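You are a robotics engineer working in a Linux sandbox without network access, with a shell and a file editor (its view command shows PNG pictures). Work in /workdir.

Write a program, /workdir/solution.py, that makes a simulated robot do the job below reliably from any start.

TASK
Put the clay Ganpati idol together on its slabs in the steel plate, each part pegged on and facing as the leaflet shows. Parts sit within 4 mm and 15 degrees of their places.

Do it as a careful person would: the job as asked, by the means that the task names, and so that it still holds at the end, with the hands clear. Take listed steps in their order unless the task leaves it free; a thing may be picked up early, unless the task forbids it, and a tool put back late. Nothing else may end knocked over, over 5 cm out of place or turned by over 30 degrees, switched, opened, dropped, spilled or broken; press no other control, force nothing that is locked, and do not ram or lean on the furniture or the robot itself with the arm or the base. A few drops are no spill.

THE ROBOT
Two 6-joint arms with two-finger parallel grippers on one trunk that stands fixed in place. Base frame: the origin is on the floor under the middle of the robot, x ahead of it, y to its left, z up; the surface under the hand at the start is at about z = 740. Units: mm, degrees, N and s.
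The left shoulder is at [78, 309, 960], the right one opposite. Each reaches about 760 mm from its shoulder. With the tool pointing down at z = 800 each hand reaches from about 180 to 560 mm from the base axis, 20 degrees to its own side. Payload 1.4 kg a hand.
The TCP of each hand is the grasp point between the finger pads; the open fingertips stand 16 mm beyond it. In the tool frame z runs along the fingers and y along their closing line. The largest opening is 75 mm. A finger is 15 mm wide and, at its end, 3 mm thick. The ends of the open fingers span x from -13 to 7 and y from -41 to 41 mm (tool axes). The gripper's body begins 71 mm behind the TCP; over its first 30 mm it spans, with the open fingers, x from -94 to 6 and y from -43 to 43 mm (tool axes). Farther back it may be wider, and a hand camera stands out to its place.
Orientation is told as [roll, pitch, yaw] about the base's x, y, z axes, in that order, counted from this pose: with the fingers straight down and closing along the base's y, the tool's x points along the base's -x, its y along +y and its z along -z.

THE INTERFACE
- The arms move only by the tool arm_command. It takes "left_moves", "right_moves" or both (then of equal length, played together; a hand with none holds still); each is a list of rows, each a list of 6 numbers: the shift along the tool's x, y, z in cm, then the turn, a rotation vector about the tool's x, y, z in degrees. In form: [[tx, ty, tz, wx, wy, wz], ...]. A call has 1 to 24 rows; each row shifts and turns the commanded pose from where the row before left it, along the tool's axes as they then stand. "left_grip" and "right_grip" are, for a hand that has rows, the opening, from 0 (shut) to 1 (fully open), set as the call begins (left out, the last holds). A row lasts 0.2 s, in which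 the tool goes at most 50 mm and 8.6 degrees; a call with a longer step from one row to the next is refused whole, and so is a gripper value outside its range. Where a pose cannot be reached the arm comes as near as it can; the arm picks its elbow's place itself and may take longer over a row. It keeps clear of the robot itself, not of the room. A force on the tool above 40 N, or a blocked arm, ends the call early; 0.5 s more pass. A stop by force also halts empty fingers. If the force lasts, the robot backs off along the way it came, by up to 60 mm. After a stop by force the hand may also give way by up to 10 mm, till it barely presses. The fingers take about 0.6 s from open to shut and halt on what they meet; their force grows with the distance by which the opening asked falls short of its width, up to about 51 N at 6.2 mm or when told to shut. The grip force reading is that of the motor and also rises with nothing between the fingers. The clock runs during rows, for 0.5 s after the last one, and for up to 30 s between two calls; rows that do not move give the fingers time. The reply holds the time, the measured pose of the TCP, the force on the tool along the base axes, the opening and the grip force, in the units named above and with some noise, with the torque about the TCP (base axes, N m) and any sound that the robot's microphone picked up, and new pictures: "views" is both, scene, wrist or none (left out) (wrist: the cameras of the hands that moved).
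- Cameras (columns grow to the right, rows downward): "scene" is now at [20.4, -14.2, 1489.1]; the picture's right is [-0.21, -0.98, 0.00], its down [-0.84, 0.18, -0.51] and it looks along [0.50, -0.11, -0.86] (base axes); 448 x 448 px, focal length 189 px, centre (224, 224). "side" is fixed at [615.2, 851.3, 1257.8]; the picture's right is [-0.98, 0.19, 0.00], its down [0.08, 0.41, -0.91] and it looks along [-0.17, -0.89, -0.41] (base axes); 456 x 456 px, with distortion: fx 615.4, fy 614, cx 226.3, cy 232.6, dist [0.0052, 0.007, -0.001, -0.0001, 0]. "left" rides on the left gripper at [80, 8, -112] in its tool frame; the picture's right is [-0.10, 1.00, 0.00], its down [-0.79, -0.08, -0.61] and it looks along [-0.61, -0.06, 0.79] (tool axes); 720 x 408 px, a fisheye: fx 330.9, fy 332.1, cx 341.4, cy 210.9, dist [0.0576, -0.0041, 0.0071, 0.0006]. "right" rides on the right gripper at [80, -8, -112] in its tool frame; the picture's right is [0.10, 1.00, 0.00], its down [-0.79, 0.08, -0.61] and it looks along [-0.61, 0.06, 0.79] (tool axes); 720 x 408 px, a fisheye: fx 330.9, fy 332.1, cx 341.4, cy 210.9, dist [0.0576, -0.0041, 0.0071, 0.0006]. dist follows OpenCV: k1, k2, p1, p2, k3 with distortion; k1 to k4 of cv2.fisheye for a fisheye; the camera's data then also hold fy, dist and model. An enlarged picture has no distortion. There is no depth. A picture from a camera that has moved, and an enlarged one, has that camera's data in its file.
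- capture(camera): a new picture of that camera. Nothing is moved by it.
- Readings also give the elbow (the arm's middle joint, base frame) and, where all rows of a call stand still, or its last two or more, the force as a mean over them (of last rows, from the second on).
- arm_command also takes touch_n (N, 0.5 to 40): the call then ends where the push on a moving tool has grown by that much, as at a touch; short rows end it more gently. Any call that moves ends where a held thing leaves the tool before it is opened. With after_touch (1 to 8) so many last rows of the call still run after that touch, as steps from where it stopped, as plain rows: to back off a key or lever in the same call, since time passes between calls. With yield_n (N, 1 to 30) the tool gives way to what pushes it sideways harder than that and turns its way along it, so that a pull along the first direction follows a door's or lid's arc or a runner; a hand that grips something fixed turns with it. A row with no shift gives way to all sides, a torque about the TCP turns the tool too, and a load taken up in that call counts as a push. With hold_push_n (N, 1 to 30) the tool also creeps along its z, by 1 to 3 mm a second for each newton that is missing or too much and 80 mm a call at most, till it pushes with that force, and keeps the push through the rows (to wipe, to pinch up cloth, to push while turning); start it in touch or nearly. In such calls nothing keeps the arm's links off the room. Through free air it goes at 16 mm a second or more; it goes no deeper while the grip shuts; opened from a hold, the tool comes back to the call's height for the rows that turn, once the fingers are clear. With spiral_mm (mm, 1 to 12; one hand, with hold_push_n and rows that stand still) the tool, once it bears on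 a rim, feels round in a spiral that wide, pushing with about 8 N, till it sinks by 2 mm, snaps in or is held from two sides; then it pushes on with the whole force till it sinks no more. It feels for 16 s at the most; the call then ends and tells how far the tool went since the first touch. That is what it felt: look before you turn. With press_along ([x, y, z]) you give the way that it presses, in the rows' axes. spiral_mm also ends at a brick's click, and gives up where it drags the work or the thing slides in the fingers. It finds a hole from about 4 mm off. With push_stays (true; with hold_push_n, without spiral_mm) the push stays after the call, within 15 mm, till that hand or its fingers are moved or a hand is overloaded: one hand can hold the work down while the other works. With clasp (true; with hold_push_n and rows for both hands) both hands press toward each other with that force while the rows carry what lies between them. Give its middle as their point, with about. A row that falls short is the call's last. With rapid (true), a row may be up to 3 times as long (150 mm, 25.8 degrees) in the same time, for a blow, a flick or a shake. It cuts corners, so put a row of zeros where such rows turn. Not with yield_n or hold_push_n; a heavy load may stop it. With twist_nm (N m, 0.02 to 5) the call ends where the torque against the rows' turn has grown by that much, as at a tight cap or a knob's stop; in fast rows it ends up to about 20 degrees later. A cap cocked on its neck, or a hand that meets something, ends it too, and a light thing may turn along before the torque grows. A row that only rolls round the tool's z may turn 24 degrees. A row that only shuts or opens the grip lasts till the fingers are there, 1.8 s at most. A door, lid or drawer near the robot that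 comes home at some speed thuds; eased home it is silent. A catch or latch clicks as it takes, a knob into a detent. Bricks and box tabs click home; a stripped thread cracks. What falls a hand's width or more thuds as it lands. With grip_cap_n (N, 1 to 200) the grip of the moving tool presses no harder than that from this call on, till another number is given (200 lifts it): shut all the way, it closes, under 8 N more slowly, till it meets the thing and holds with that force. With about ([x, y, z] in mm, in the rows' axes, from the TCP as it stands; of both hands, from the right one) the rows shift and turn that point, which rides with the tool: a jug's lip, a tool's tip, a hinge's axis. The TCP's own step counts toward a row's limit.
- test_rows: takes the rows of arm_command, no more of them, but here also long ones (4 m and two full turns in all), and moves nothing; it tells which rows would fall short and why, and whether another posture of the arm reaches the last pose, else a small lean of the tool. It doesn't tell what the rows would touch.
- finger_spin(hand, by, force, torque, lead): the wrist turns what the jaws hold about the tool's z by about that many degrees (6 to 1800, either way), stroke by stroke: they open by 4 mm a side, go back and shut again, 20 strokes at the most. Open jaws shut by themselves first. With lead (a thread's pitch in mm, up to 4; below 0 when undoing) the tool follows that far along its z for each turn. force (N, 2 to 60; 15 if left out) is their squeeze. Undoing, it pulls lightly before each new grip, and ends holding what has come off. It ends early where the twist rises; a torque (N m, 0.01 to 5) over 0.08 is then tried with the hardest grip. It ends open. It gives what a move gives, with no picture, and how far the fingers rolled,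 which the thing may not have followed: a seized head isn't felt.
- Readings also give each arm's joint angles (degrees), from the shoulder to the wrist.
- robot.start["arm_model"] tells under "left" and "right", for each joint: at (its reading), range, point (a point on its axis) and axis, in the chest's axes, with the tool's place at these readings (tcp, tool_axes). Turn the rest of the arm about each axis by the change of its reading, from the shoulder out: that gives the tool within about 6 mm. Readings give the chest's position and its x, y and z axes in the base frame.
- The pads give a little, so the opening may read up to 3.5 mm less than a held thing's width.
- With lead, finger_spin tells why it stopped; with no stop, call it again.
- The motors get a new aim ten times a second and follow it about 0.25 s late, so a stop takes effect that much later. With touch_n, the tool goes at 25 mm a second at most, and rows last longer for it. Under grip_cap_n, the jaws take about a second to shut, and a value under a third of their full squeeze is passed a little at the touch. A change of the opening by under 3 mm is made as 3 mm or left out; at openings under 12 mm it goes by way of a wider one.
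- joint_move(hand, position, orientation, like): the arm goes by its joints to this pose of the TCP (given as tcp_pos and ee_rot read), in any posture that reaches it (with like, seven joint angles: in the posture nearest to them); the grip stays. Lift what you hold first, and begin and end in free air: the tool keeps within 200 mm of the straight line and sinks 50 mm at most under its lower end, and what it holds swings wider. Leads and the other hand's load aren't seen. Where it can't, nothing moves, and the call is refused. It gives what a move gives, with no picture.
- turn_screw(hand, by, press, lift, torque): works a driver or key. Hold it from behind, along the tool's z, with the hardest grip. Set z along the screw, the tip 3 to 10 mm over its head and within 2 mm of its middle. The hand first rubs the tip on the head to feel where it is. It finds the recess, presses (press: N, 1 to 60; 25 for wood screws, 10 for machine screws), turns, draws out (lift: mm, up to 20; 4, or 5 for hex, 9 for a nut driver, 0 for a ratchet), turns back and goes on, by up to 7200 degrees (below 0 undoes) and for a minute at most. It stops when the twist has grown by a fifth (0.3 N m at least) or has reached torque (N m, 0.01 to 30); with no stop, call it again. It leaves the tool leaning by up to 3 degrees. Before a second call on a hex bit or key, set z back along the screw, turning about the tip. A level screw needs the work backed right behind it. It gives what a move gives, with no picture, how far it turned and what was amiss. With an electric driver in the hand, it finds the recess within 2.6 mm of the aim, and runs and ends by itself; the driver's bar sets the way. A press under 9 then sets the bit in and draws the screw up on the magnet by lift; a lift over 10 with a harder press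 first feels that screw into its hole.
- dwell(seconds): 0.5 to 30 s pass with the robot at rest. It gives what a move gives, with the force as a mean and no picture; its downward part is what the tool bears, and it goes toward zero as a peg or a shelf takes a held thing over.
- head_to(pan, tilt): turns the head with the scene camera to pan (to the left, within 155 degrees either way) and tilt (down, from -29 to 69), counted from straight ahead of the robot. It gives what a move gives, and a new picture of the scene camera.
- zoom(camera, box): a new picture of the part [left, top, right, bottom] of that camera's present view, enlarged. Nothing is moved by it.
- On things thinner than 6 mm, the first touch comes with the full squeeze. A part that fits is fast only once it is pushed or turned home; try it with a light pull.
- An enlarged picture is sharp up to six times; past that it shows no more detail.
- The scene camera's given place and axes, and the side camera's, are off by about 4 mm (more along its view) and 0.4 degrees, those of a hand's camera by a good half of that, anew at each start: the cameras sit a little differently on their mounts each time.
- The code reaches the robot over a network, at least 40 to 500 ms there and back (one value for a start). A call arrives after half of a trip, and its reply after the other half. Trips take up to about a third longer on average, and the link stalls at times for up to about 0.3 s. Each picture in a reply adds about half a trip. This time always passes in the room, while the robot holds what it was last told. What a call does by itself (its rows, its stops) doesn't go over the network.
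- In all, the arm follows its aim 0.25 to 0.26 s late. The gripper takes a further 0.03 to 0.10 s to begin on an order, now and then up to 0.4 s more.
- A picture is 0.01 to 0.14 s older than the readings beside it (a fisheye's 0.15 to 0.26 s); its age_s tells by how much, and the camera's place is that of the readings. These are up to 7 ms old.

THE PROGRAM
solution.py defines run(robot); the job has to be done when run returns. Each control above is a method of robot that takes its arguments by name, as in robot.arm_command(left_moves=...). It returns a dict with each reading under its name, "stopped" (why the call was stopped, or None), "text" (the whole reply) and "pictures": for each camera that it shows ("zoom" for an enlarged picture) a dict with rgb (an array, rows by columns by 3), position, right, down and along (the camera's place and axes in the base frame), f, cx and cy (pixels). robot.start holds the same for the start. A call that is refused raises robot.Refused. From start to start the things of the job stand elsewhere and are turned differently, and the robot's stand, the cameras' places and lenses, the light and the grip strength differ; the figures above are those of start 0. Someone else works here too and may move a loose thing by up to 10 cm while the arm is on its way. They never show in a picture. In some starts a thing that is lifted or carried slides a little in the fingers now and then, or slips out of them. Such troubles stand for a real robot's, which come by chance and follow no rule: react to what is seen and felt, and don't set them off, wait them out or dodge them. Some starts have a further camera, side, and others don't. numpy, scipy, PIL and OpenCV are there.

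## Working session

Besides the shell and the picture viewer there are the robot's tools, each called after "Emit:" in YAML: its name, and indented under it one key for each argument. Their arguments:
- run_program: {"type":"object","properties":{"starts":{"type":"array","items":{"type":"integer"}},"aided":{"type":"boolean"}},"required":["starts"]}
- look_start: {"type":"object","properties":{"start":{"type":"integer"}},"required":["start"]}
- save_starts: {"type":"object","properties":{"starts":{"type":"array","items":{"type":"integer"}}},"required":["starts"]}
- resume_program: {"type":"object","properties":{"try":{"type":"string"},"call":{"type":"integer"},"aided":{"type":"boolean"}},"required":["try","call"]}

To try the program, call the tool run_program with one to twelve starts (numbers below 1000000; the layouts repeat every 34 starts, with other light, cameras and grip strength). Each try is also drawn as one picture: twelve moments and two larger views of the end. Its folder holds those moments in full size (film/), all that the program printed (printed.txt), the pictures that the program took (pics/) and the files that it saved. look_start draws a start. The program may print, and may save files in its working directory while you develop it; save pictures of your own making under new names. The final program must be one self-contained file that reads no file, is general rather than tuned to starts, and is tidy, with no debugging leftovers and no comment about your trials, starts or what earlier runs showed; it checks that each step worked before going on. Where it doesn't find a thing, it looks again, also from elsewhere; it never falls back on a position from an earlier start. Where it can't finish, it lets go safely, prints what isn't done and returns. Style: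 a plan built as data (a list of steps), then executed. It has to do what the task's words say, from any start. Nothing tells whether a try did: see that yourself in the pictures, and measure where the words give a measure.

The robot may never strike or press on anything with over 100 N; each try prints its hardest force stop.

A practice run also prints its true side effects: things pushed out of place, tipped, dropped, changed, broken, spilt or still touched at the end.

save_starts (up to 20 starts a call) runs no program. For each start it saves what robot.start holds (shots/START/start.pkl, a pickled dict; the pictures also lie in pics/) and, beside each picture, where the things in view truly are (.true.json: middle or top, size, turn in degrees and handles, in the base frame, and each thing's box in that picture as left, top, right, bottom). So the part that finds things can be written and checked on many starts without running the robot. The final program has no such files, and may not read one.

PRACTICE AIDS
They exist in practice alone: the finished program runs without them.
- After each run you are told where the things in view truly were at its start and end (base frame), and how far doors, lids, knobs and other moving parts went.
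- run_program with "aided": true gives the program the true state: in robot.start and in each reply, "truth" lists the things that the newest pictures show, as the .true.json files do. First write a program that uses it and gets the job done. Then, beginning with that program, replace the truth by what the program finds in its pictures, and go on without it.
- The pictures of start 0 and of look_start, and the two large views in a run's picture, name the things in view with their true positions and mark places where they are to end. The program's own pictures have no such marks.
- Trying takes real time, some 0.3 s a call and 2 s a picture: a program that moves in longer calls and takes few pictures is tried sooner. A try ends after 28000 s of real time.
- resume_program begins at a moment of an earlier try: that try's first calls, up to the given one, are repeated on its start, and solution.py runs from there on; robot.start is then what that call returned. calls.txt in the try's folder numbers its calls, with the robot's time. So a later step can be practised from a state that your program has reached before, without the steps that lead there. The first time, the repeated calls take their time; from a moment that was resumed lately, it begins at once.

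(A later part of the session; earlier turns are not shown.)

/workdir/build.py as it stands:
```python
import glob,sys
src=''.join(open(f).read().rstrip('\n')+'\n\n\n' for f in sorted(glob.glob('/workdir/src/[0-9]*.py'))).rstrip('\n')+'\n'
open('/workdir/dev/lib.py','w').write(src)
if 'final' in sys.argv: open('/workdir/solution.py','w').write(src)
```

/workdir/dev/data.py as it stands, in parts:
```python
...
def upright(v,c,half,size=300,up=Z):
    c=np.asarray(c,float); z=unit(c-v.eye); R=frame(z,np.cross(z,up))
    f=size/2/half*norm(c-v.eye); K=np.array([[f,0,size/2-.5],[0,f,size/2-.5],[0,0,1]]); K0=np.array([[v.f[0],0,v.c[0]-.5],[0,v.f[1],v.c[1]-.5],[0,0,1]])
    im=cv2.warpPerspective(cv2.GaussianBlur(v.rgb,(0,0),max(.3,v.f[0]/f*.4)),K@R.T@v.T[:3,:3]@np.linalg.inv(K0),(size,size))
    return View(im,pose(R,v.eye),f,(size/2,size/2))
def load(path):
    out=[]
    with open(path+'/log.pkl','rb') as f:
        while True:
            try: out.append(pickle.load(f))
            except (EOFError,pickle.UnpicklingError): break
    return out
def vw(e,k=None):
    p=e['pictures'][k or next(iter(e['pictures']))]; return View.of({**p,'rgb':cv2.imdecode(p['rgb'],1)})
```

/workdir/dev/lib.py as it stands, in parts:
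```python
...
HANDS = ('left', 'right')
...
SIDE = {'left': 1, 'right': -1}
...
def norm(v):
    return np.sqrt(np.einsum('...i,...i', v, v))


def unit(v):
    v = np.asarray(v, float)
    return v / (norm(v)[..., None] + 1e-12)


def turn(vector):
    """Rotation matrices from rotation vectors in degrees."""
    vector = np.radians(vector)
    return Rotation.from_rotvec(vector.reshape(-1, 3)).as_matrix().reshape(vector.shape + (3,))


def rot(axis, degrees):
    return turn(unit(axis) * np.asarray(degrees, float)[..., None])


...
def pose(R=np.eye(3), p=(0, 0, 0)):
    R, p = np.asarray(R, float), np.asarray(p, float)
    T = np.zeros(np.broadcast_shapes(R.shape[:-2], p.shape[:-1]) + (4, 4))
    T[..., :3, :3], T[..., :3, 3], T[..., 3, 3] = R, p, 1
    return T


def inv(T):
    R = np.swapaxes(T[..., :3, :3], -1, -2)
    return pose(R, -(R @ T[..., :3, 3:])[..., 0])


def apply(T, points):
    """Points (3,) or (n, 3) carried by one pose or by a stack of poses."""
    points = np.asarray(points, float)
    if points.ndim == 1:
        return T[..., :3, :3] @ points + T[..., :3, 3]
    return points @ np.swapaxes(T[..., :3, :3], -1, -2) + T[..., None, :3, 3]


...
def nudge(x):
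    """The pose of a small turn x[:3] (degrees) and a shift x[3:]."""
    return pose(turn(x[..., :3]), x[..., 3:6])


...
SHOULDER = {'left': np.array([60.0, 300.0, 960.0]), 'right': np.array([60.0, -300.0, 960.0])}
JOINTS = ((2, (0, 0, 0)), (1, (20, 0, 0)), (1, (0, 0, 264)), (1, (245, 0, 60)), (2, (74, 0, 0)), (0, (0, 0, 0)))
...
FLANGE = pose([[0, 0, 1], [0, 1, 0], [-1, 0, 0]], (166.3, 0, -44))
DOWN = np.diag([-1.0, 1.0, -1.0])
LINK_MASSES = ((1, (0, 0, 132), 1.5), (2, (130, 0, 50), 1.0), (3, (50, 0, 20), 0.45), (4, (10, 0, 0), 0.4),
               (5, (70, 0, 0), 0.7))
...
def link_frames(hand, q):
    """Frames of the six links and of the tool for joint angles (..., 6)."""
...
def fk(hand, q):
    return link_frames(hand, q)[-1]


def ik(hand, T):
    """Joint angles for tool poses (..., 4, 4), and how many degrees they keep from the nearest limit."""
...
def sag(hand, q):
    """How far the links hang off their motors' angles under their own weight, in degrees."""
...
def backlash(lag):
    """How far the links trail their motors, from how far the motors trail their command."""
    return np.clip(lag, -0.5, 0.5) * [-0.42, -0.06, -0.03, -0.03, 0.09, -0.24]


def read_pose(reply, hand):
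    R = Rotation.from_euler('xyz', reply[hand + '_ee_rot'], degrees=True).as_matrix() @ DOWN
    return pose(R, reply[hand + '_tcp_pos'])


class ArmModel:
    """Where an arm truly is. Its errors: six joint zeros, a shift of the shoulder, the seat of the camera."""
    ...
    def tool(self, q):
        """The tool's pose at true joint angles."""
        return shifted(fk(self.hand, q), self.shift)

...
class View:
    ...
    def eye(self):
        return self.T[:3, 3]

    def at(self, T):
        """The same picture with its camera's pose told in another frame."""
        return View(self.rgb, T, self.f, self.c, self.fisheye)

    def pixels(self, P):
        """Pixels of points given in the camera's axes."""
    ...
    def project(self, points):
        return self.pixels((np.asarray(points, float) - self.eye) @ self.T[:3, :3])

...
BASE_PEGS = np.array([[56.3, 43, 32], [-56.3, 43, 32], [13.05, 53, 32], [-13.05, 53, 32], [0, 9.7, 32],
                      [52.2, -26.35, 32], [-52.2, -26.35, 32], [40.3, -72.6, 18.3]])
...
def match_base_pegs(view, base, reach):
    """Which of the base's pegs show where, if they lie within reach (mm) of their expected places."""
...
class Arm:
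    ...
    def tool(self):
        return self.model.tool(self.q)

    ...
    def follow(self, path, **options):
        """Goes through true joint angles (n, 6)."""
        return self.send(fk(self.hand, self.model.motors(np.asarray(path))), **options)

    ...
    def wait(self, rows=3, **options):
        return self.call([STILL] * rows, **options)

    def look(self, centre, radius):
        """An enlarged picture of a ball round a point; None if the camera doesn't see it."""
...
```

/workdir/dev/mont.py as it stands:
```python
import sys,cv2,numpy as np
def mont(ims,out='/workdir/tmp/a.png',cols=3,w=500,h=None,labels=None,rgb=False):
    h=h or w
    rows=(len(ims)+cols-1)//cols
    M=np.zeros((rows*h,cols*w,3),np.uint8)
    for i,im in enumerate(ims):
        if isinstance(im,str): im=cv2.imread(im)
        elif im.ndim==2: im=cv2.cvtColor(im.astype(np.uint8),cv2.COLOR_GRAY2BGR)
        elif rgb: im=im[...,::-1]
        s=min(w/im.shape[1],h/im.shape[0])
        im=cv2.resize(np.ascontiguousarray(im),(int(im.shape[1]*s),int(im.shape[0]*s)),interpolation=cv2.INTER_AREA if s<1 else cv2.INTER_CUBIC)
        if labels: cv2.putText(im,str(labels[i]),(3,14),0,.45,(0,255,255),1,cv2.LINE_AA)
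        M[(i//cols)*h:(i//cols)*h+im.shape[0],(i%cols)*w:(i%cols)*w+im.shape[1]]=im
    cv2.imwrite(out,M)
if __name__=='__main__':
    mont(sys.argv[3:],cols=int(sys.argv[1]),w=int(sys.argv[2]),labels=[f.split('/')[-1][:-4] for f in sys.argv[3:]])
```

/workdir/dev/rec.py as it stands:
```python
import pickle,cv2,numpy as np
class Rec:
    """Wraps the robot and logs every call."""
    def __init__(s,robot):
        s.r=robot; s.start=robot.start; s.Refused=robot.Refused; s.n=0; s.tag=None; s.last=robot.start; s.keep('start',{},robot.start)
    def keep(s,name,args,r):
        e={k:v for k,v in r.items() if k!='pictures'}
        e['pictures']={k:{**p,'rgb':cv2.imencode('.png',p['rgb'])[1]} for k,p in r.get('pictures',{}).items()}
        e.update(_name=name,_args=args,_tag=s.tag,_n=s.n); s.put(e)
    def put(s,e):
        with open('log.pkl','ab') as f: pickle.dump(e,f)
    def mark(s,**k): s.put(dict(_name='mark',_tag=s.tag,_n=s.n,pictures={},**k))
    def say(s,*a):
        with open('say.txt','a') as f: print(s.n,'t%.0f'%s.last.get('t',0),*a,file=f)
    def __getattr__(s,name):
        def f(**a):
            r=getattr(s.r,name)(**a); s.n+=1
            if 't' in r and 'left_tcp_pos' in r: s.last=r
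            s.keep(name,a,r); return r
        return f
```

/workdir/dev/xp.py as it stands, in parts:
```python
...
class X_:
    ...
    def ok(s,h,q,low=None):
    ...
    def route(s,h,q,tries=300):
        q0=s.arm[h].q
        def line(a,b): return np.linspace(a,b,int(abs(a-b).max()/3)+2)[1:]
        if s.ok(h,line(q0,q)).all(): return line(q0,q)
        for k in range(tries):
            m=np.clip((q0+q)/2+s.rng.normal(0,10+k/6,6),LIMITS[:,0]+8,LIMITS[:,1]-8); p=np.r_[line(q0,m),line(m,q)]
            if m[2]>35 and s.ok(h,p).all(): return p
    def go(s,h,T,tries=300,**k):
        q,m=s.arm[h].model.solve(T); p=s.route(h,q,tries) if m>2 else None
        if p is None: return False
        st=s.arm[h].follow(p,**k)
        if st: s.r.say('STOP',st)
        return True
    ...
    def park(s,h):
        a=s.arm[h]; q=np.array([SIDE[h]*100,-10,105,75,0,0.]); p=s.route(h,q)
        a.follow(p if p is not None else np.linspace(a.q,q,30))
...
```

View /workdir/tmp/a.png

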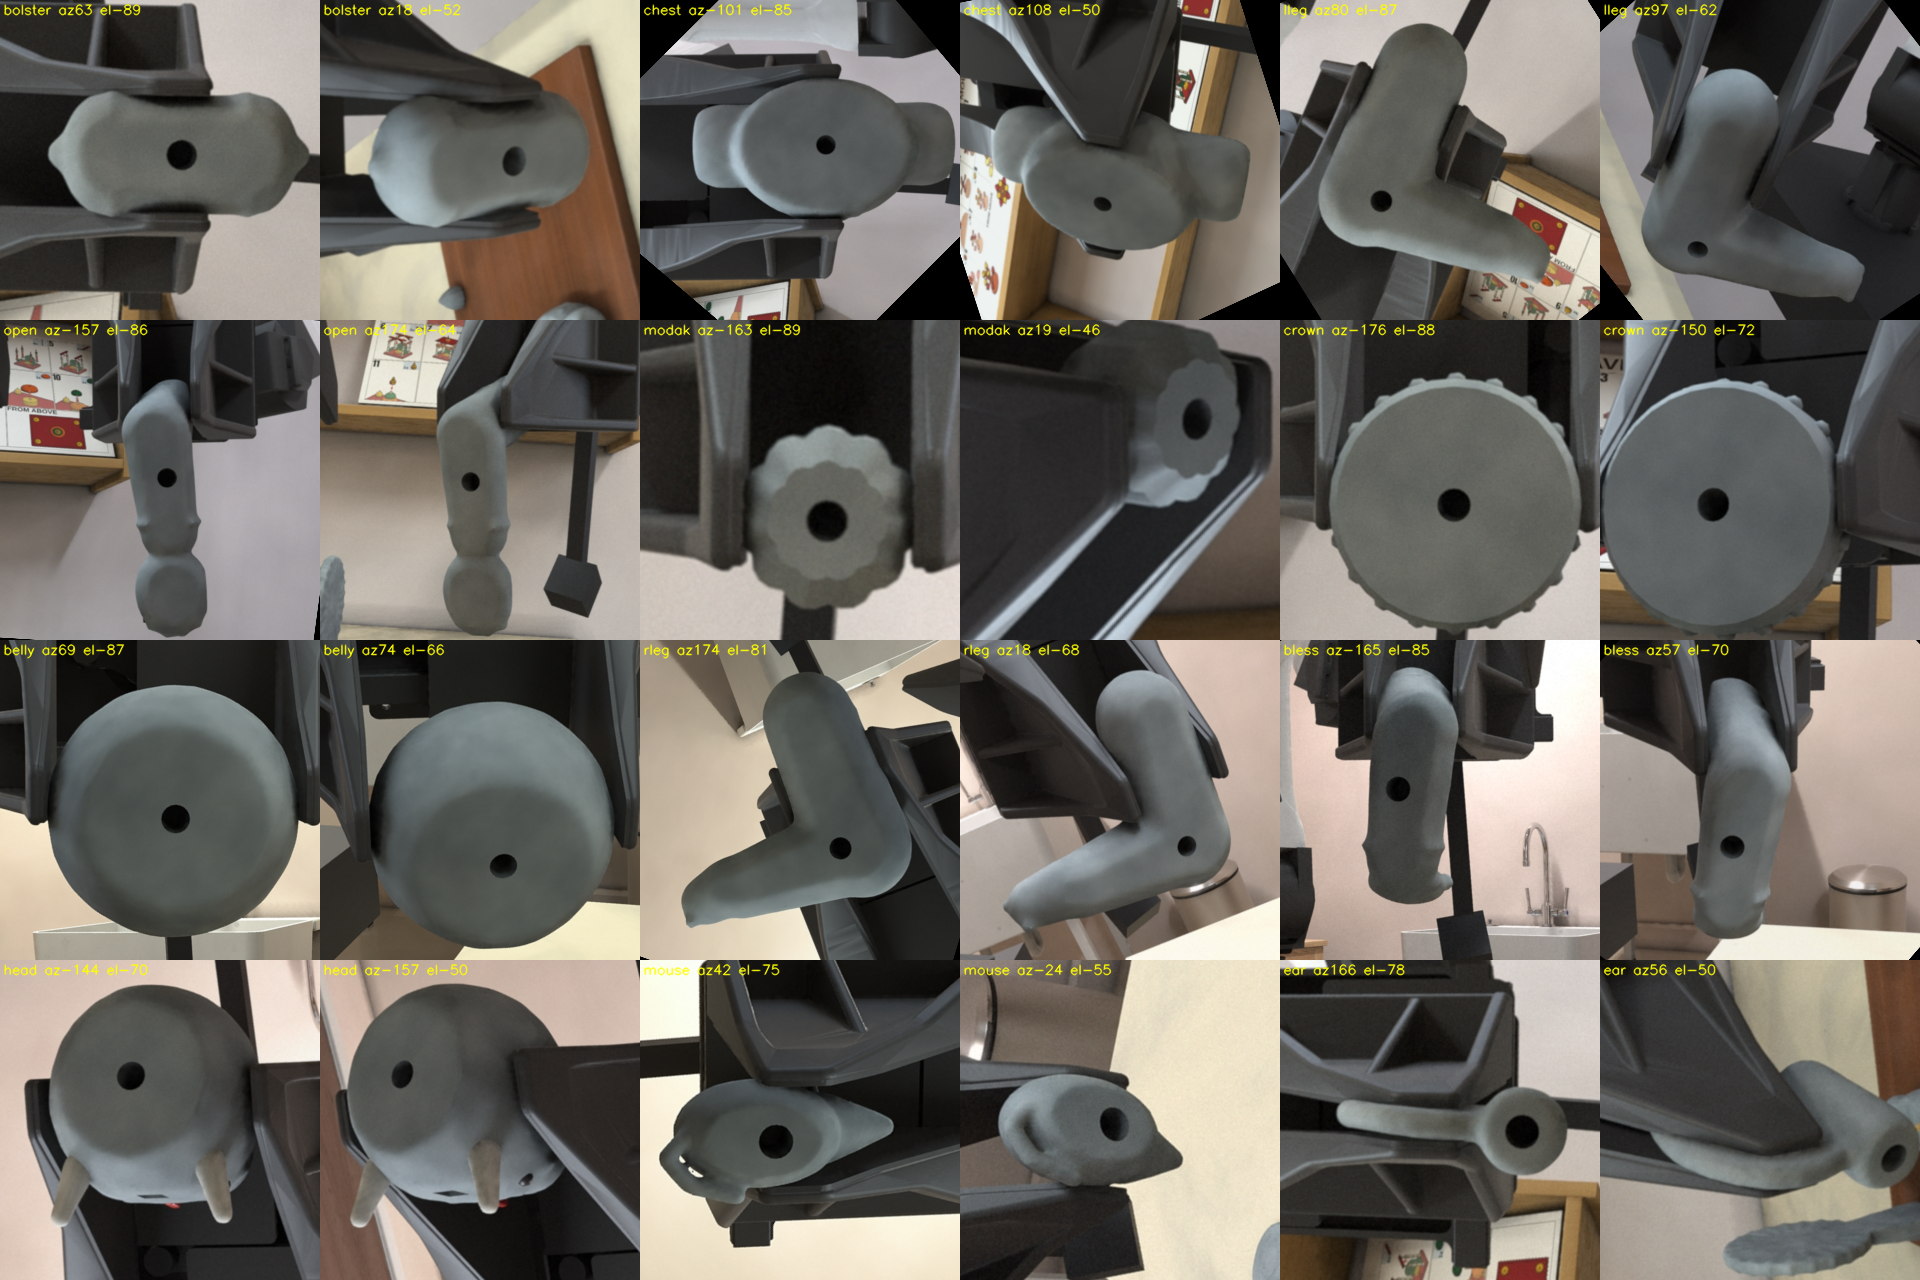

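```bash
cd /workdir
cat > tmp/g.py <<'E'
import sys; sys.path.insert(0,'/workdir/dev')
from data import *
C=[]
for run in sys.argv[1:]:
    L=load(run)
    for a,b in zip(L,L[1:]):
        if b['_name']=='mark' and b['_tag']=='gripper':
            v=vw(a).at(inv(b['tool'])@b['T']); C.append((unit(v.eye-[-20,0,-45]),v,b['gap']))
ims=[];lab=[]
for w,ax,g in ((X,[1,2],75),(X,[1,2],25),(-X,[1,2],25),(Y,[0,2],75),(-Y,[0,2],25),(-X,[1,2],75)):
    r,v,gap=max(C,key=lambda c:c[0]@w-abs(c[2]-g)/50)
    u=upright(v,[-20,0,-55],105,630,-Z); im=u.rgb.copy(); im=np.clip((im/255.)**.6*255,0,255).astype(np.uint8)
    off=(6 if w[0]>0 else -94) if ax[0]==1 else gap/2*w[1]
    for a in range(-130,101,10):
        for b in range(-200,21,10):
            P=np.full(3,float(off));P[ax]=a,b; p=u.project(P).astype(int); cv2.circle(im,tuple(p),1,(255,255,0) if a*b==0 else (0,255,0) if a%50==0 or b%50==0 else (255,0,0),-1)
    ims.append(im); lab.append('%s gap %.0f off %.0f'%(r.round(2),gap,off))
mont(ims,cols=3,w=630,labels=lab,rgb=True); print(len(C))
E
python tmp/g.py runs/010_start*
```

```text
28
```

View /workdir/tmp/a.png

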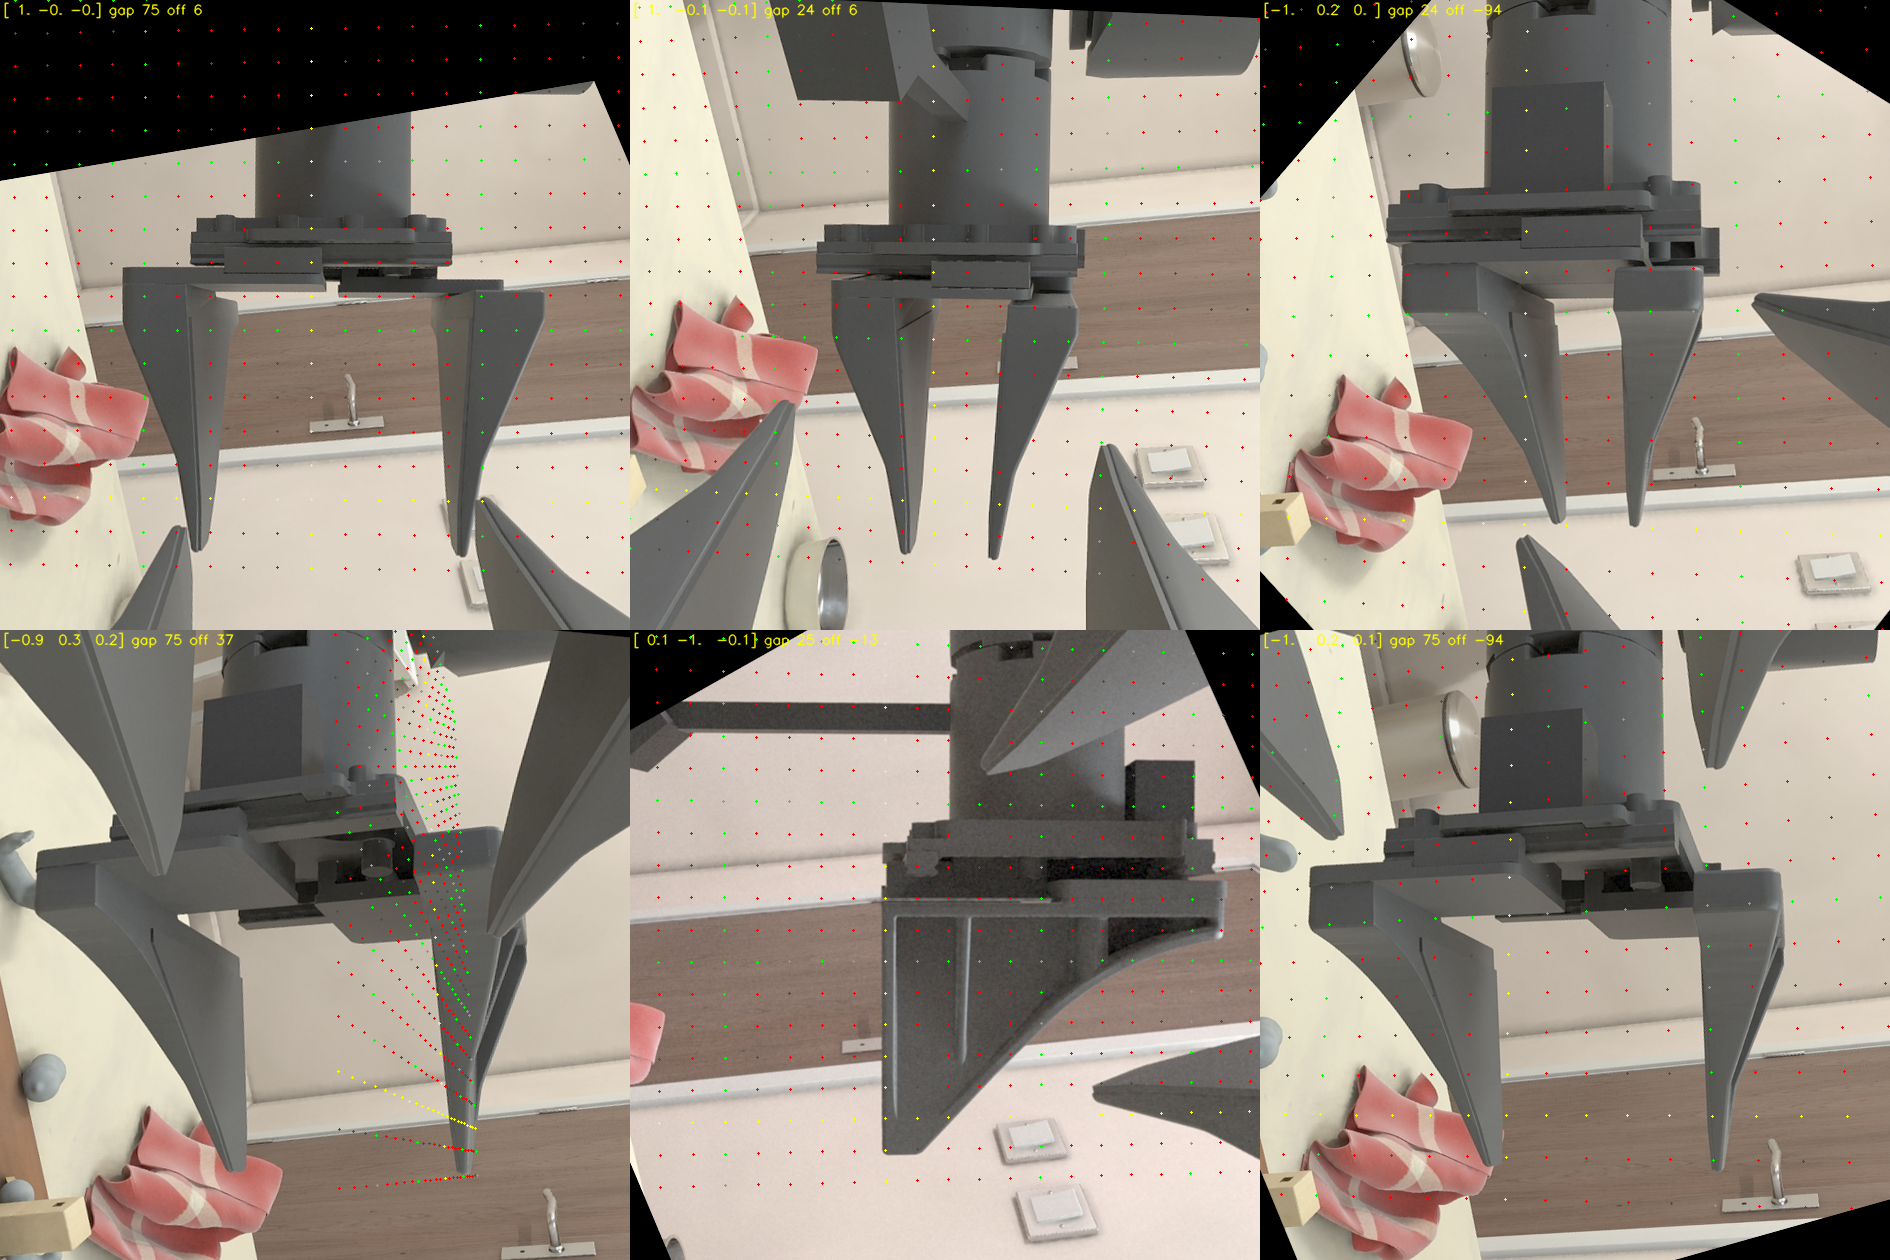

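```bash
cd /workdir; cat > solution.py <<'E'
import sys; sys.path.insert(0,'/workdir/dev')
from xp import *
def run(robot):
    x=X_(robot,int(robot.start['left_tcp_pos'][0]*10)); r=x.r; g=x.rng; B=x.base[:3,3]+[0,0,25]
    for h in HANDS: x.park(h)
    for h in HANDS:
        a=x.arm[h]; n=400000
        q=g.uniform([-100,-50,32,-84,-84,-114],[100,80,168,84,84,114],(n,6)); q[:,0]=g.uniform(-75,45,n)*SIDE[h]
        C=a.model.tool(q)@a.model.mount; P=apply(inv(C),B); uv=a.lens.pixels(P); d=norm(P)
        k=(d>170)&(d<620)&(uv[:,0]>110)&(uv[:,0]<580)&(uv[:,1]>60)&((uv[:,1]<125)|((abs(uv[:,0]-350)<45)&(uv[:,1]<230)))&((C[:,2,3]-B[2])/d>.3)
        q=q[k]; d=d[k]; q,d=q[x.ok(h,q)],d[x.ok(h,q)]; r.say(h,len(q))
        pick=[0]
        for _ in range(69): pick.append(np.argmax(np.min(norm(((q[:,None]-q[pick])*[1.5,1.5,1.2,1,.8,.5])),1)*g.uniform(.5,1,len(q))))
        for i in pick:
            p=x.route(h,q[i],40)
            if p is None: continue
            r.tag=('wide',h); a.follow(p,still=3); v=a.look(B,115)
            if v is not None: r.mark(h=h,motors=a.motors,lag=a.lag)
        x.go(h,pose(DOWN,(330,SIDE[h]*300,960)))
        for grip in (75,40,0):
            r.tag=('fingers',h); a.wait(6,grip=grip); v=a.look(apply(a.tool,(0,0,0)),60); r.mark(h=h,gap=a.gap)
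        x.park(h)
E
```

```text
(no output)
```

Emit:
run_program:
  starts: [9,13,5,2]
  aided: true

```text
start 9: the program ran to its end; ended at 298 s after 105 calls; force stops 0; side effects: none; picture: runs/011_start9/film.png
truly, at the start (base frame, mm): idol base middle [433.0, -140.0, 760.0], turned -90.0 degrees; belly ball middle [428.0, 90.0, 780.0], turned -90.0 degrees; chest piece middle [412.0, -381.0, 773.0], turned 6.0 degrees; right leg middle [290.0, 125.0, 769.0], turned -77.0 degrees; blessing arm middle [284.0, 232.0, 776.0], turned -67.0 degrees; bolster middle [400.0, 332.0, 751.0], turned 57.0 degrees; ear middle [268.0, 366.0, 745.0], turned 46.0 degrees; left leg middle [311.0, -376.0, 769.0], turned -95.0 degrees; open-handed arm middle [307.0, -471.0, 776.0], turned -89.0 degrees; bolster middle [406.0, -486.0, 763.0], turned -5.0 degrees; ear middle [483.0, -519.0, 773.0], turned -109.0 degrees; elephant head middle [539.0, 141.0, 778.0], turned 104.0 degrees; trunk middle [631.0, 272.0, 756.0], turned 132.0 degrees; crown middle [527.0, -346.0, 774.0], turned -89.0 degrees; little modak middle [331.0, -556.0, 763.0], turned 106.0 degrees; little mouse middle [411.0, 270.0, 761.0], turned 57.0 degrees
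truly, at the end (base frame, mm): idol base middle [433.0, -140.0, 760.0], turned -90.0 degrees; belly ball middle [428.0, 90.0, 780.0], turned -90.0 degrees; chest piece middle [412.0, -381.0, 773.0], turned 6.0 degrees; right leg middle [290.0, 125.0, 769.0], turned -77.0 degrees; blessing arm middle [284.0, 232.0, 776.0], turned -67.0 degrees; bolster middle [400.0, 332.0, 751.0], turned 57.0 degrees; ear middle [268.0, 366.0, 745.0], turned 46.0 degrees; left leg middle [311.0, -376.0, 769.0], turned -95.0 degrees; open-handed arm middle [307.0, -471.0, 776.0], turned -89.0 degrees; bolster middle [406.0, -486.0, 763.0], turned -5.0 degrees; ear middle [483.0, -519.0, 773.0], turned -109.0 degrees; elephant head middle [539.0, 141.0, 778.0], turned 104.0 degrees; trunk middle [631.0, 272.0, 756.0], turned 132.0 degrees; crown middle [527.0, -346.0, 774.0], turned -89.0 degrees; little modak middle [331.0, -556.0, 763.0], turned 106.0 degrees; little mouse middle [411.0, 270.0, 761.0], turned 57.0 degrees

start 13: the program ran to its end; ended at 758 s after 324 calls; force stops 0; side effects: none; picture: runs/011_start13/film.png
truly, at the start (base frame, mm): idol base middle [422.0, -149.0, 760.0], turned -91.0 degrees; belly ball middle [428.0, 90.0, 780.0], turned -90.0 degrees; chest piece middle [428.0, -385.0, 773.0], turned -78.0 degrees; right leg middle [268.0, 84.0, 769.0], turned 159.0 degrees; blessing arm middle [406.0, 272.0, 776.0], turned 175.0 degrees; bolster middle [369.0, 349.0, 751.0], turned 153.0 degrees; ear middle [280.0, 248.0, 773.0], turned -142.0 degrees; left leg middle [300.0, -369.0, 769.0], turned 6.0 degrees; open-handed arm middle [302.0, -481.0, 776.0], turned -90.0 degrees; bolster middle [396.0, -491.0, 763.0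], turned -119.0 degrees; ear middle [453.0, -520.0, 773.0], turned -90.0 degrees; elephant head middle [505.0, 60.0, 778.0], turned -3.0 degrees; trunk middle [517.0, 169.0, 771.0], turned -41.0 degrees; crown middle [523.0, -360.0, 774.0], turned -90.0 degrees; little modak middle [383.0, -548.0, 763.0], turned -11.0 degrees; little mouse middle [283.0, 361.0, 749.0], turned -58.0 degrees
truly, at the end (base frame, mm): idol base middle [422.0, -149.0, 760.0], turned -91.0 degrees; belly ball middle [428.0, 90.0, 780.0], turned -90.0 degrees; chest piece middle [428.0, -385.0, 773.0], turned -78.0 degrees; right leg middle [268.0, 84.0, 769.0], turned 159.0 degrees; blessing arm middle [406.0, 272.0, 776.0], turned 175.0 degrees; bolster middle [369.0, 349.0, 751.0], turned 153.0 degrees; ear middle [280.0, 248.0, 773.0], turned -142.0 degrees; left leg middle [300.0, -369.0, 769.0], turned 6.0 degrees; open-handed arm middle [302.0, -481.0, 776.0], turned -90.0 degrees; bolster middle [396.0, -491.0, 763.0], turned -119.0 degrees; ear middle [453.0, -520.0, 773.0], turned -90.0 degrees; elephant head middle [505.0, 60.0, 778.0], turned -3.0 degrees; trunk middle [517.0, 169.0, 771.0], turned -41.0 degrees; crown middle [523.0, -360.0, 774.0], turned -90.0 degrees; little modak middle [383.0, -548.0, 763.0], turned -11.0 degrees; little mouse middle [283.0, 361.0, 749.0], turned -58.0 degrees

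start 5: the program ran to its end; ended at 426 s after 183 calls; force stops 1, the hardest at 50 N; side effects: none; picture: runs/011_start5/film.png
truly, at the start (base frame, mm): idol base middle [427.0, -147.0, 760.0], turned -88.0 degrees; belly ball middle [428.0, 90.0, 780.0], turned -90.0 degrees; chest piece middle [459.0, -457.0, 773.0], turned 90.0 degrees; right leg middle [298.0, 97.0, 769.0], turned 148.0 degrees; blessing arm middle [347.0, 341.0, 764.0], turned -73.0 degrees; bolster middle [479.0, 305.0, 757.0], turned 96.0 degrees; ear middle [223.0, 214.0, 750.0], turned -137.0 degrees; left leg middle [281.0, -399.0, 769.0], turned -21.0 degrees; open-handed arm middle [302.0, -481.0, 776.0], turned -90.0 degrees; bolster middle [302.0, -529.0, 763.0], turned -21.0 degrees; ear middle [351.0, -538.0, 773.0], turned -95.0 degrees; elephant head middle [559.0, 152.0, 778.0], turned -78.0 degrees; trunk middle [551.0, 252.0, 763.0], turned 74.0 degrees; crown middle [523.0, -360.0, 774.0], turned -90.0 degrees; little modak middle [252.0, -516.0, 763.0], turned -99.0 degrees; little mouse middle [375.0, 195.0, 761.0], turned -158.0 degrees
truly, at the end (base frame, mm): idol base middle [428.0, -147.0, 760.0], turned -88.0 degrees; belly ball middle [434.0, 88.0, 780.0], turned -89.0 degrees; chest piece middle [459.0, -457.0, 773.0], turned 90.0 degrees; right leg middle [298.0, 97.0, 769.0], turned 172.0 degrees; blessing arm middle [347.0, 341.0, 764.0], turned -73.0 degrees; bolster middle [479.0, 305.0, 757.0], turned 96.0 degrees; ear middle [222.0, 214.0, 749.0], turned -137.0 degrees; left leg middle [281.0, -399.0, 769.0], turned -21.0 degrees; open-handed arm middle [302.0, -481.0, 776.0], turned -90.0 degrees; bolster middle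 [302.0, -529.0, 763.0], turned -21.0 degrees; ear middle [351.0, -538.0, 773.0], turned -95.0 degrees; elephant head middle [559.0, 152.0, 778.0], turned -78.0 degrees; trunk middle [551.0, 252.0, 763.0], turned 74.0 degrees; crown middle [523.0, -360.0, 774.0], turned -90.0 degrees; little modak middle [252.0, -516.0, 763.0], turned -99.0 degrees; little mouse middle [375.0, 195.0, 761.0], turned -158.0 degrees

start 2: the program ran to its end; ended at 884 s after 371 calls; force stops 0; side effects: none; picture: runs/011_start2/film.png
truly, at the start (base frame, mm): idol base middle [515.0, -148.0, 760.0], turned -92.0 degrees; belly ball middle [528.0, 90.0, 780.0], turned -90.0 degrees; chest piece middle [522.0, -430.0, 773.0], turned -82.0 degrees; right leg middle [388.0, 127.0, 769.0], turned 174.0 degrees; blessing arm middle [410.0, 274.0, 776.0], turned -93.0 degrees; bolster middle [392.0, 354.0, 751.0], turned 70.0 degrees; ear middle [545.0, 320.0, 745.0], turned 100.0 degrees; left leg middle [431.0, -367.0, 769.0], turned 94.0 degrees; open-handed arm middle [402.0, -481.0, 776.0], turned -90.0 degrees; bolster middle [490.0, -530.0, 763.0], turned -86.0 degrees; ear middle [565.0, -506.0, 773.0], turned 141.0 degrees; elephant head middle [688.0, 221.0, 769.0], turned -163.0 degrees; trunk middle [563.0, 211.0, 768.0], turned -152.0 degrees; crown middle [623.0, -360.0, 774.0], turned -90.0 degrees; little modak middle [371.0, -519.0, 763.0], turned -156.0 degrees; little mouse middle [472.0, 271.0, 761.0], turned -81.0 degrees
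truly, at the end (base frame, mm): idol base middle [515.0, -148.0, 760.0], turned -92.0 degrees; belly ball middle [528.0, 90.0, 780.0], turned -90.0 degrees; chest piece middle [522.0, -430.0, 773.0], turned -82.0 degrees; right leg middle [388.0, 127.0, 769.0], turned 174.0 degrees; blessing arm middle [410.0, 274.0, 776.0], turned -93.0 degrees; bolster middle [392.0, 354.0, 751.0], turned 70.0 degrees; ear middle [545.0, 320.0, 745.0], turned 100.0 degrees; left leg middle [431.0, -367.0, 769.0], turned 94.0 degrees; open-handed arm middle [402.0, -481.0, 776.0], turned -90.0 degrees; bolster middle [490.0, -530.0, 763.0], turned -86.0 degrees; ear middle [565.0, -506.0, 773.0], turned 141.0 degrees; elephant head middle [688.0, 221.0, 769.0], turned -163.0 degrees; trunk middle [563.0, 211.0, 768.0], turned -152.0 degrees; crown middle [623.0, -360.0, 774.0], turned -90.0 degrees; little modak middle [371.0, -519.0, 763.0], turned -156.0 degrees; little mouse middle [472.0, 271.0, 761.0], turned -81.0 degrees
```

```bash
cd /workdir; cat > tmp/s3.py <<'E'
import sys; sys.path.insert(0,'/workdir/dev')
from data import *
for run in sys.argv[1:]:
    L=load(run); aim={h:read_pose(L[0],h) for h in HANDS}; n=0
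    print(run,[sum(e['_name']=='mark' and e['_tag']==('wide',h) for e in L) for h in HANDS]); shown=0
    for e in L:
        if e['_name']!='arm_command': continue
        for h in HANDS:
            mv=e['_args'].get(h+'_moves')
            if not mv: continue
            path=[]
            for r in mv: aim[h]=aim[h]@pose(turn(np.array(r[3:])),np.array(r[:3])*10); path.append(aim[h])
            q=ik(h,read_pose(e,h))[0]; c=ik(h,aim[h])[0]; d=norm(aim[h][:3,3]-read_pose(e,h)[:3,3])
            if (e['stopped'] or (d>8 and not any(mv[-1]))) and shown<3:
                shown+=1; print(e['_n'],e['_tag'],h,len(mv),e['stopped'],'cmd',c,'read',q,'%.0f'%d,read_pose(e,h)[:3,3]); print('   ',[l for l in e['text'].split('\n') if not l.startswith(('left_','right_','t:','chest','head'))])
                print('   ',ik(h,np.array(path))[0][::3].round(0).tolist())
E
python tmp/s3.py runs/011_start*
```

```text
runs/011_start13 [69, 47]
297 ('wide', 'right') right 14 None cmd [-13.8 -26.8 150.5  43.8  66.  -37.7] read [-10.2 -25.7 144.   45.8  61.4 -28.4] 22 [ 241.2 -194.6  958.5]
    ["right hand out of reach, approached as far as the arm can: row 10 (row 10: the arm would meet the robot's body; short by 15.0 mm and 4.0 degrees)", "right joints allow a turn about the tool's z of: [0.0, -90.0]"]
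    [[27.0, -12.0, 72.0, 72.0, 15.0, 64.0], [15.0, -17.0, 95.0, 64.0, 30.0, 34.0], [1.0, -22.0, 123.0, 54.0, 48.0, -2.0], [-13.0, -26.0, 148.0, 45.0, 65.0, -35.0], [-14.0, -27.0, 151.0, 44.0, 66.0, -38.0]]
299 ('wide', 'right') right 22 None cmd [ 51.6  13.2 160.7 -65.8 -70.1 -25.5] read [ 49.2   5.4 154.6 -39.7 -67.9 -18.7] 11 [ 357.5 -199.6  914.6]
    ["right joints allow a turn about the tool's z of: [140.0, -100.0]"]
    [[-9.0, -25.0, 144.0, 44.0, 59.0, -29.0], [-0.0, -19.0, 147.0, 28.0, 41.0, -28.0], [8.0, -14.0, 149.0, 13.0, 23.0, -28.0], [16.0, -9.0, 151.0, -2.0, 5.0, -27.0], [29.0, -1.0, 155.0, -25.0, -22.0, -27.0], [42.0, 7.0, 158.0, -48.0, -49.0, -26.0], [52.0, 13.0, 161.0, -66.0, -70.0, -26.0], [52.0, 13.0, 161.0, -66.0, -70.0, -26.0]]
301 ('wide', 'right') right 15 None cmd [ 58.5  21.4  63.5  81.7 -50.9 -37.8] read [ 53.8  31.3  48.5  87.3 -47.5 -40.6] 35 [ 406.   -67.6 1119.4]
    ['right hand out of reach, approached as far as the arm can: row 12 (row 12: joint 4 at its end (1 is at the shoulder); short by 8.0 mm and 2.0 degrees)', "right joints allow a turn about the tool's z of: [0.0, -70.0]"]
    [[50.0, 8.0, 157.0, -50.0, -69.0, -22.0], [51.0, 9.0, 135.0, -13.0, -64.0, -23.0], [54.0, 13.0, 108.0, 22.0, -59.0, -28.0], [57.0, 18.0, 81.0, 58.0, -54.0, -34.0], [58.0, 21.0, 64.0, 82.0, -51.0, -38.0]]
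runs/011_start2 [69, 70]
runs/011_start5 [47, 15]
107 ('wide', 'left') left 6 None cmd [-64.5  49.2 100.7 -41.9  35.   62.3] read [-61.6  25.7 133.  -54.9  12.5 -48.1] 119 [ 305.2 -145.6  904.2]
    ["left hand out of reach, approached as far as the arm can: row 1 (row 1: the arm would meet the robot's body; short by 4.0 mm and 3.0 degrees)", "left joints allow a turn about the tool's z of: [160.0, -70.0]"]
    [[-65.0, 46.0, 104.0, -42.0, 33.0, 54.0], [-64.0, 49.0, 101.0, -42.0, 35.0, 62.0]]
110 ('wide', 'left') left 4 None cmd [-44.1  54.7  56.2  36.6  -3.9 -96.9] read [ -56.8   28.3  149.8  -81.4    6.  -110. ] 197 [290.4 -95.3 935.8]
    ["left joints allow a turn about the tool's z of: [230.0, 0.0]"]
    [[-44.0, 55.0, 56.0, 37.0, -4.0, -97.0], [-44.0, 55.0, 56.0, 37.0, -4.0, -97.0]]
112 ('wide', 'left') left 23 None cmd [  23.2   25.9  115.3   -9.4  -82.5 -111.1] read [ -57.5   30.8  150.9  -87.2    6.7 -109.9] 445 [284.7 -93.1 936. ]
    ['left hand out of reach, approached as far as the arm can: row 1 (row 1: joint 4 at its end (1 is at the shoulder); short by 18.0 mm and 5.0 degrees)', "left joints allow a turn about the tool's z of: [60.0, 0.0]"]
    [[-45.0, 43.0, 80.0, 17.0, -5.0, -99.0], [-48.0, 26.0, 123.0, -30.0, -4.0, -105.0], [-54.0, 28.0, 149.0, -79.0, 3.0, -110.0], [-30.0, 27.0, 138.0, -57.0, -24.0, -110.0], [-14.0, 27.0, 131.0, -43.0, -41.0, -111.0], [2.0, 26.0, 124.0, -29.0, -59.0, -111.0], [18.0, 26.0, 118.0, -14.0, -77.0, -111.0], [23.0, 26.0, 115.0, -9.0, -83.0, -111.0]]
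runs/011_start9 [13, 17]
28 ('wide', 'left') left 21 None cmd [-73.1  70.2  77.2 -74.9  75.1  82.6] read [-71.5  68.1  79.1 -72.2  71.8  82.4] 18 [ 391.7 -149.1  901.8]
    ["left hand out of reach, approached as far as the arm can: row 18 (row 18: the arm would meet the robot's body; short by 18.0 mm and 3.0 degrees)", "left joints allow a turn about the tool's z of: [0.0, -130.0]"]
    [[-2.0, 6.0, 114.0, 35.0, -47.0, 94.0], [-12.0, 15.0, 109.0, 19.0, -29.0, 92.0], [-23.0, 25.0, 103.0, 3.0, -11.0, 90.0], [-37.0, 37.0, 96.0, -19.0, 13.0, 88.0], [-52.0, 51.0, 88.0, -43.0, 40.0, 86.0], [-66.0, 64.0, 81.0, -64.0, 63.0, 84.0], [-73.0, 70.0, 77.0, -75.0, 75.0, 83.0]]
30 ('wide', 'left') left 12 None cmd [-49.3  -5.5 151.8 -45.2  -2.2  76.8] read [-46.1  -5.6 145.5 -37.2  -6.2  79.5] 27 [ 379.5    4.6 1013.1]
    ["left joints allow a turn about the tool's z of: [30.0, -200.0]"]
    [[-70.0, 65.0, 82.0, -71.0, 69.0, 82.0], [-62.0, 39.0, 108.0, -61.0, 42.0, 80.0], [-55.0, 12.0, 134.0, -52.0, 16.0, 78.0], [-49.0, -6.0, 152.0, -45.0, -2.0, 77.0]]
34 ('wide', 'left') left 11 None cmd [   6.6   55.3   48.8   83.4  -54.3 -113.2] read [  1.3  60.2  31.7  87.8 -47.8 -98.7] 44 [566.5 158.7 989.2]
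    ['left hand out of reach, approached as far as the arm can: row 4 (row 4: joint 4 at its end (1 is at the shoulder); short by 9.0 mm and 5.0 degrees)', "left joints allow a turn about the tool's z of: [0.0, -10.0]"]
    [[1.0, 49.0, 59.0, 70.0, -49.0, -92.0], [3.0, 52.0, 55.0, 76.0, -51.0, -101.0], [6.0, 54.0, 50.0, 82.0, -54.0, -110.0], [7.0, 55.0, 49.0, 83.0, -54.0, -113.0]]
```

```bash
cd /workdir
cat > tmp/w1.py <<'E'
import sys; sys.path.insert(0,'/workdir/dev')
from data import *
out=[]
for s in (2,13,5,9):
    L=load(f'runs/011_start{s}'); b=L[0]['truth'][0]; B=pose(rot(Z,b['yaw']),[*b['centre'][:2],740])
    for h in HANDS:
        M=inv(read_pose(L[0],h))@vw(L[0],h).T; m=ArmModel(h,M); O=[]
        for a,e in zip(L,L[1:]):
            if e['_name']=='mark' and e['_tag']==('wide',h) and not(s==5 and e['_n']>106):
                v=vw(a); q=e['motors']; v=v.at(fk(h,q+sag(h,q))@M); r=match_base_pegs(v,B,70)
                if r is None or len(r[0])<6: continue
                uv=np.zeros((8,2)); w=np.zeros(8); uv[r[0]]=(r[1]-v.c)/v.f; w[r[0]]=norm(v.eye-B[:3,3]); lag=e['lag'] if abs(e['lag']).max()<1.5 else np.zeros(6)
                O.append((q,lag,uv,w))
        print(s,h,len(O))
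        if len(O)>25: out.append(dict(s=s,h=h,M=M,B=B,q0=ik(h,read_pose(L[0],h))[0],O=[np.array(c) for c in zip(*O)]))
pickle.dump(out,open('tmp/wide.pkl','wb'))
E
python tmp/w1.py; cat > tmp/w2.py <<'E'
import sys; sys.path.insert(0,'/workdir/dev')
from data import *
np.set_printoptions(precision=2)
D=pickle.load(open('tmp/wide.pkl','rb'))
def fkg(h,q,e):
    q=np.radians(q-[0,0,90,0,0,0]); T=pose(p=SHOULDER[h])
    for k,(axis,off) in enumerate(JOINTS):
        T=T@pose(p=off)@nudge(e[k])@pose(rot(np.eye(3)[axis],np.degrees(q[:,k])))
    return T@FLANGE
def torque(hand,q):
    frames=link_frames(hand,q); t=np.zeros(q.shape)
    for link,centre,mass in LINK_MASSES:
        for j in range(link+1):
            lever=apply(frames[link],centre)-frames[j][...,:3,3]; axis=frames[j][...,:3,JOINTS[j][0]]
            t[...,j]+=0.00981*mass*(lever[...,0]*axis[...,1]-lever[...,1]*axis[...,0])
    return t
def test(name,n,prior,dq=lambda x,q,t,lag:0,geo=lambda x:np.zeros((6,6)),show=False):
  out=[]
  for d in D:
      h=d['h']; q,lag,uv,w=d['O']; t=torque(h,q); P=apply(d['B'],BASE_PEGS); q1=q+sag(h,q)+backlash(lag)
      def res(x):
        C=fkg(h,q1+x[:6]+dq(x[15:],q,t,lag),geo(x[15:]))@d['M']@nudge(x[6:12]); p=apply(inv(C),P-x[12:15])
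        return (p[...,:2]/p[...,2:]-uv)*w[...,None]
      sig=np.r_[1,1,1,2,2,3,.15,.15,.15,1.5,1.5,4,15,15,15,np.ones(n)*prior]; errs=[]
      for k in range(3):
        tr=np.arange(len(q))%3!=k
        f=lambda x:(lambda r:np.r_[r/(1+(r/1.5)**2)**.25,x/sig])(res(x)[tr].ravel())
        r=least_squares(f,np.zeros(15+n),ftol=1e-4)
        errs.append(res(r.x)[~tr][w[~tr]>0].ravel())
      out.append(np.median(abs(np.concatenate(errs)))*1.5)
      if show: print('   ',d['s'],h[0],r.x[15:] if n else r.x)
  print(name,np.array(out),np.mean(out).round(2),flush=True)
if __name__=='__main__':
  test('base',0,1,show=True)
  test('gain',6,.5,dq=lambda x,q,t,lag:x*q/57,show=True)
  test('sin1',12,.3,dq=lambda x,q,t,lag:x[:6]*np.sin(np.radians(q))+x[6:]*np.cos(np.radians(q)))
  test('lag',6,.3,dq=lambda x,q,t,lag:x*lag)
  test('sag',6,np.array([1,.1,.1,.5,.5,1]),dq=lambda x,q,t,lag:x*t,show=True)
  test('len',18,1.5,geo=lambda x:np.c_[np.zeros((6,3)),x.reshape(6,3)])
  test('tilt',18,.3,geo=lambda x:np.c_[x.reshape(6,3),np.zeros((6,3))])
E
python tmp/w2.py
```

```text
2 left 37
2 right 42
13 left 36
13 right 23
5 left 18
5 right 0
9 left 7
9 right 11
    2 l [-0.02 -0.03  0.02  2.53 -0.33  0.32  0.05 -0.05 -0.02 -0.7  -0.31 -3.27 11.51  2.02 -2.37]
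    2 r [ 0.2  -0.3   0.18  2.06 -0.38  1.29  0.03  0.03  0.04 -0.28 -1.15 -1.61  9.15 -1.73 -0.33]
    13 l [-1.1   0.42  0.43  1.15  2.36  4.57 -0.02 -0.03 -0.06  1.85  0.05  1.29 10.6  -3.98  2.64]
base [1.7  1.39 1.24] 1.44
    2 l [-0.02 -0.06  0.17  0.11 -0.17  0.07]
    2 r [ 0.03 -0.26  0.06 -0.05 -0.13 -0.01]
    13 l [-0.11 -0.47 -0.06 -0.16 -0.08  0.06]
gain [1.41 1.24 1.3 ] 1.32
sin1 [1.45 1.47 1.32] 1.41
lag [1.22 1.28 1.16] 1.22
    2 l [-0.   -0.01  0.1  -0.2   0.16  0.  ]
    2 r [ 0.   -0.03  0.07 -0.08  0.09  0.  ]
    13 l [-0.   -0.04  0.06 -0.   -0.03  0.  ]
sag [1.7  1.31 1.15] 1.39
len [1.53 1.35 1.38] 1.42
tilt [1.66 1.35 1.37] 1.46
```

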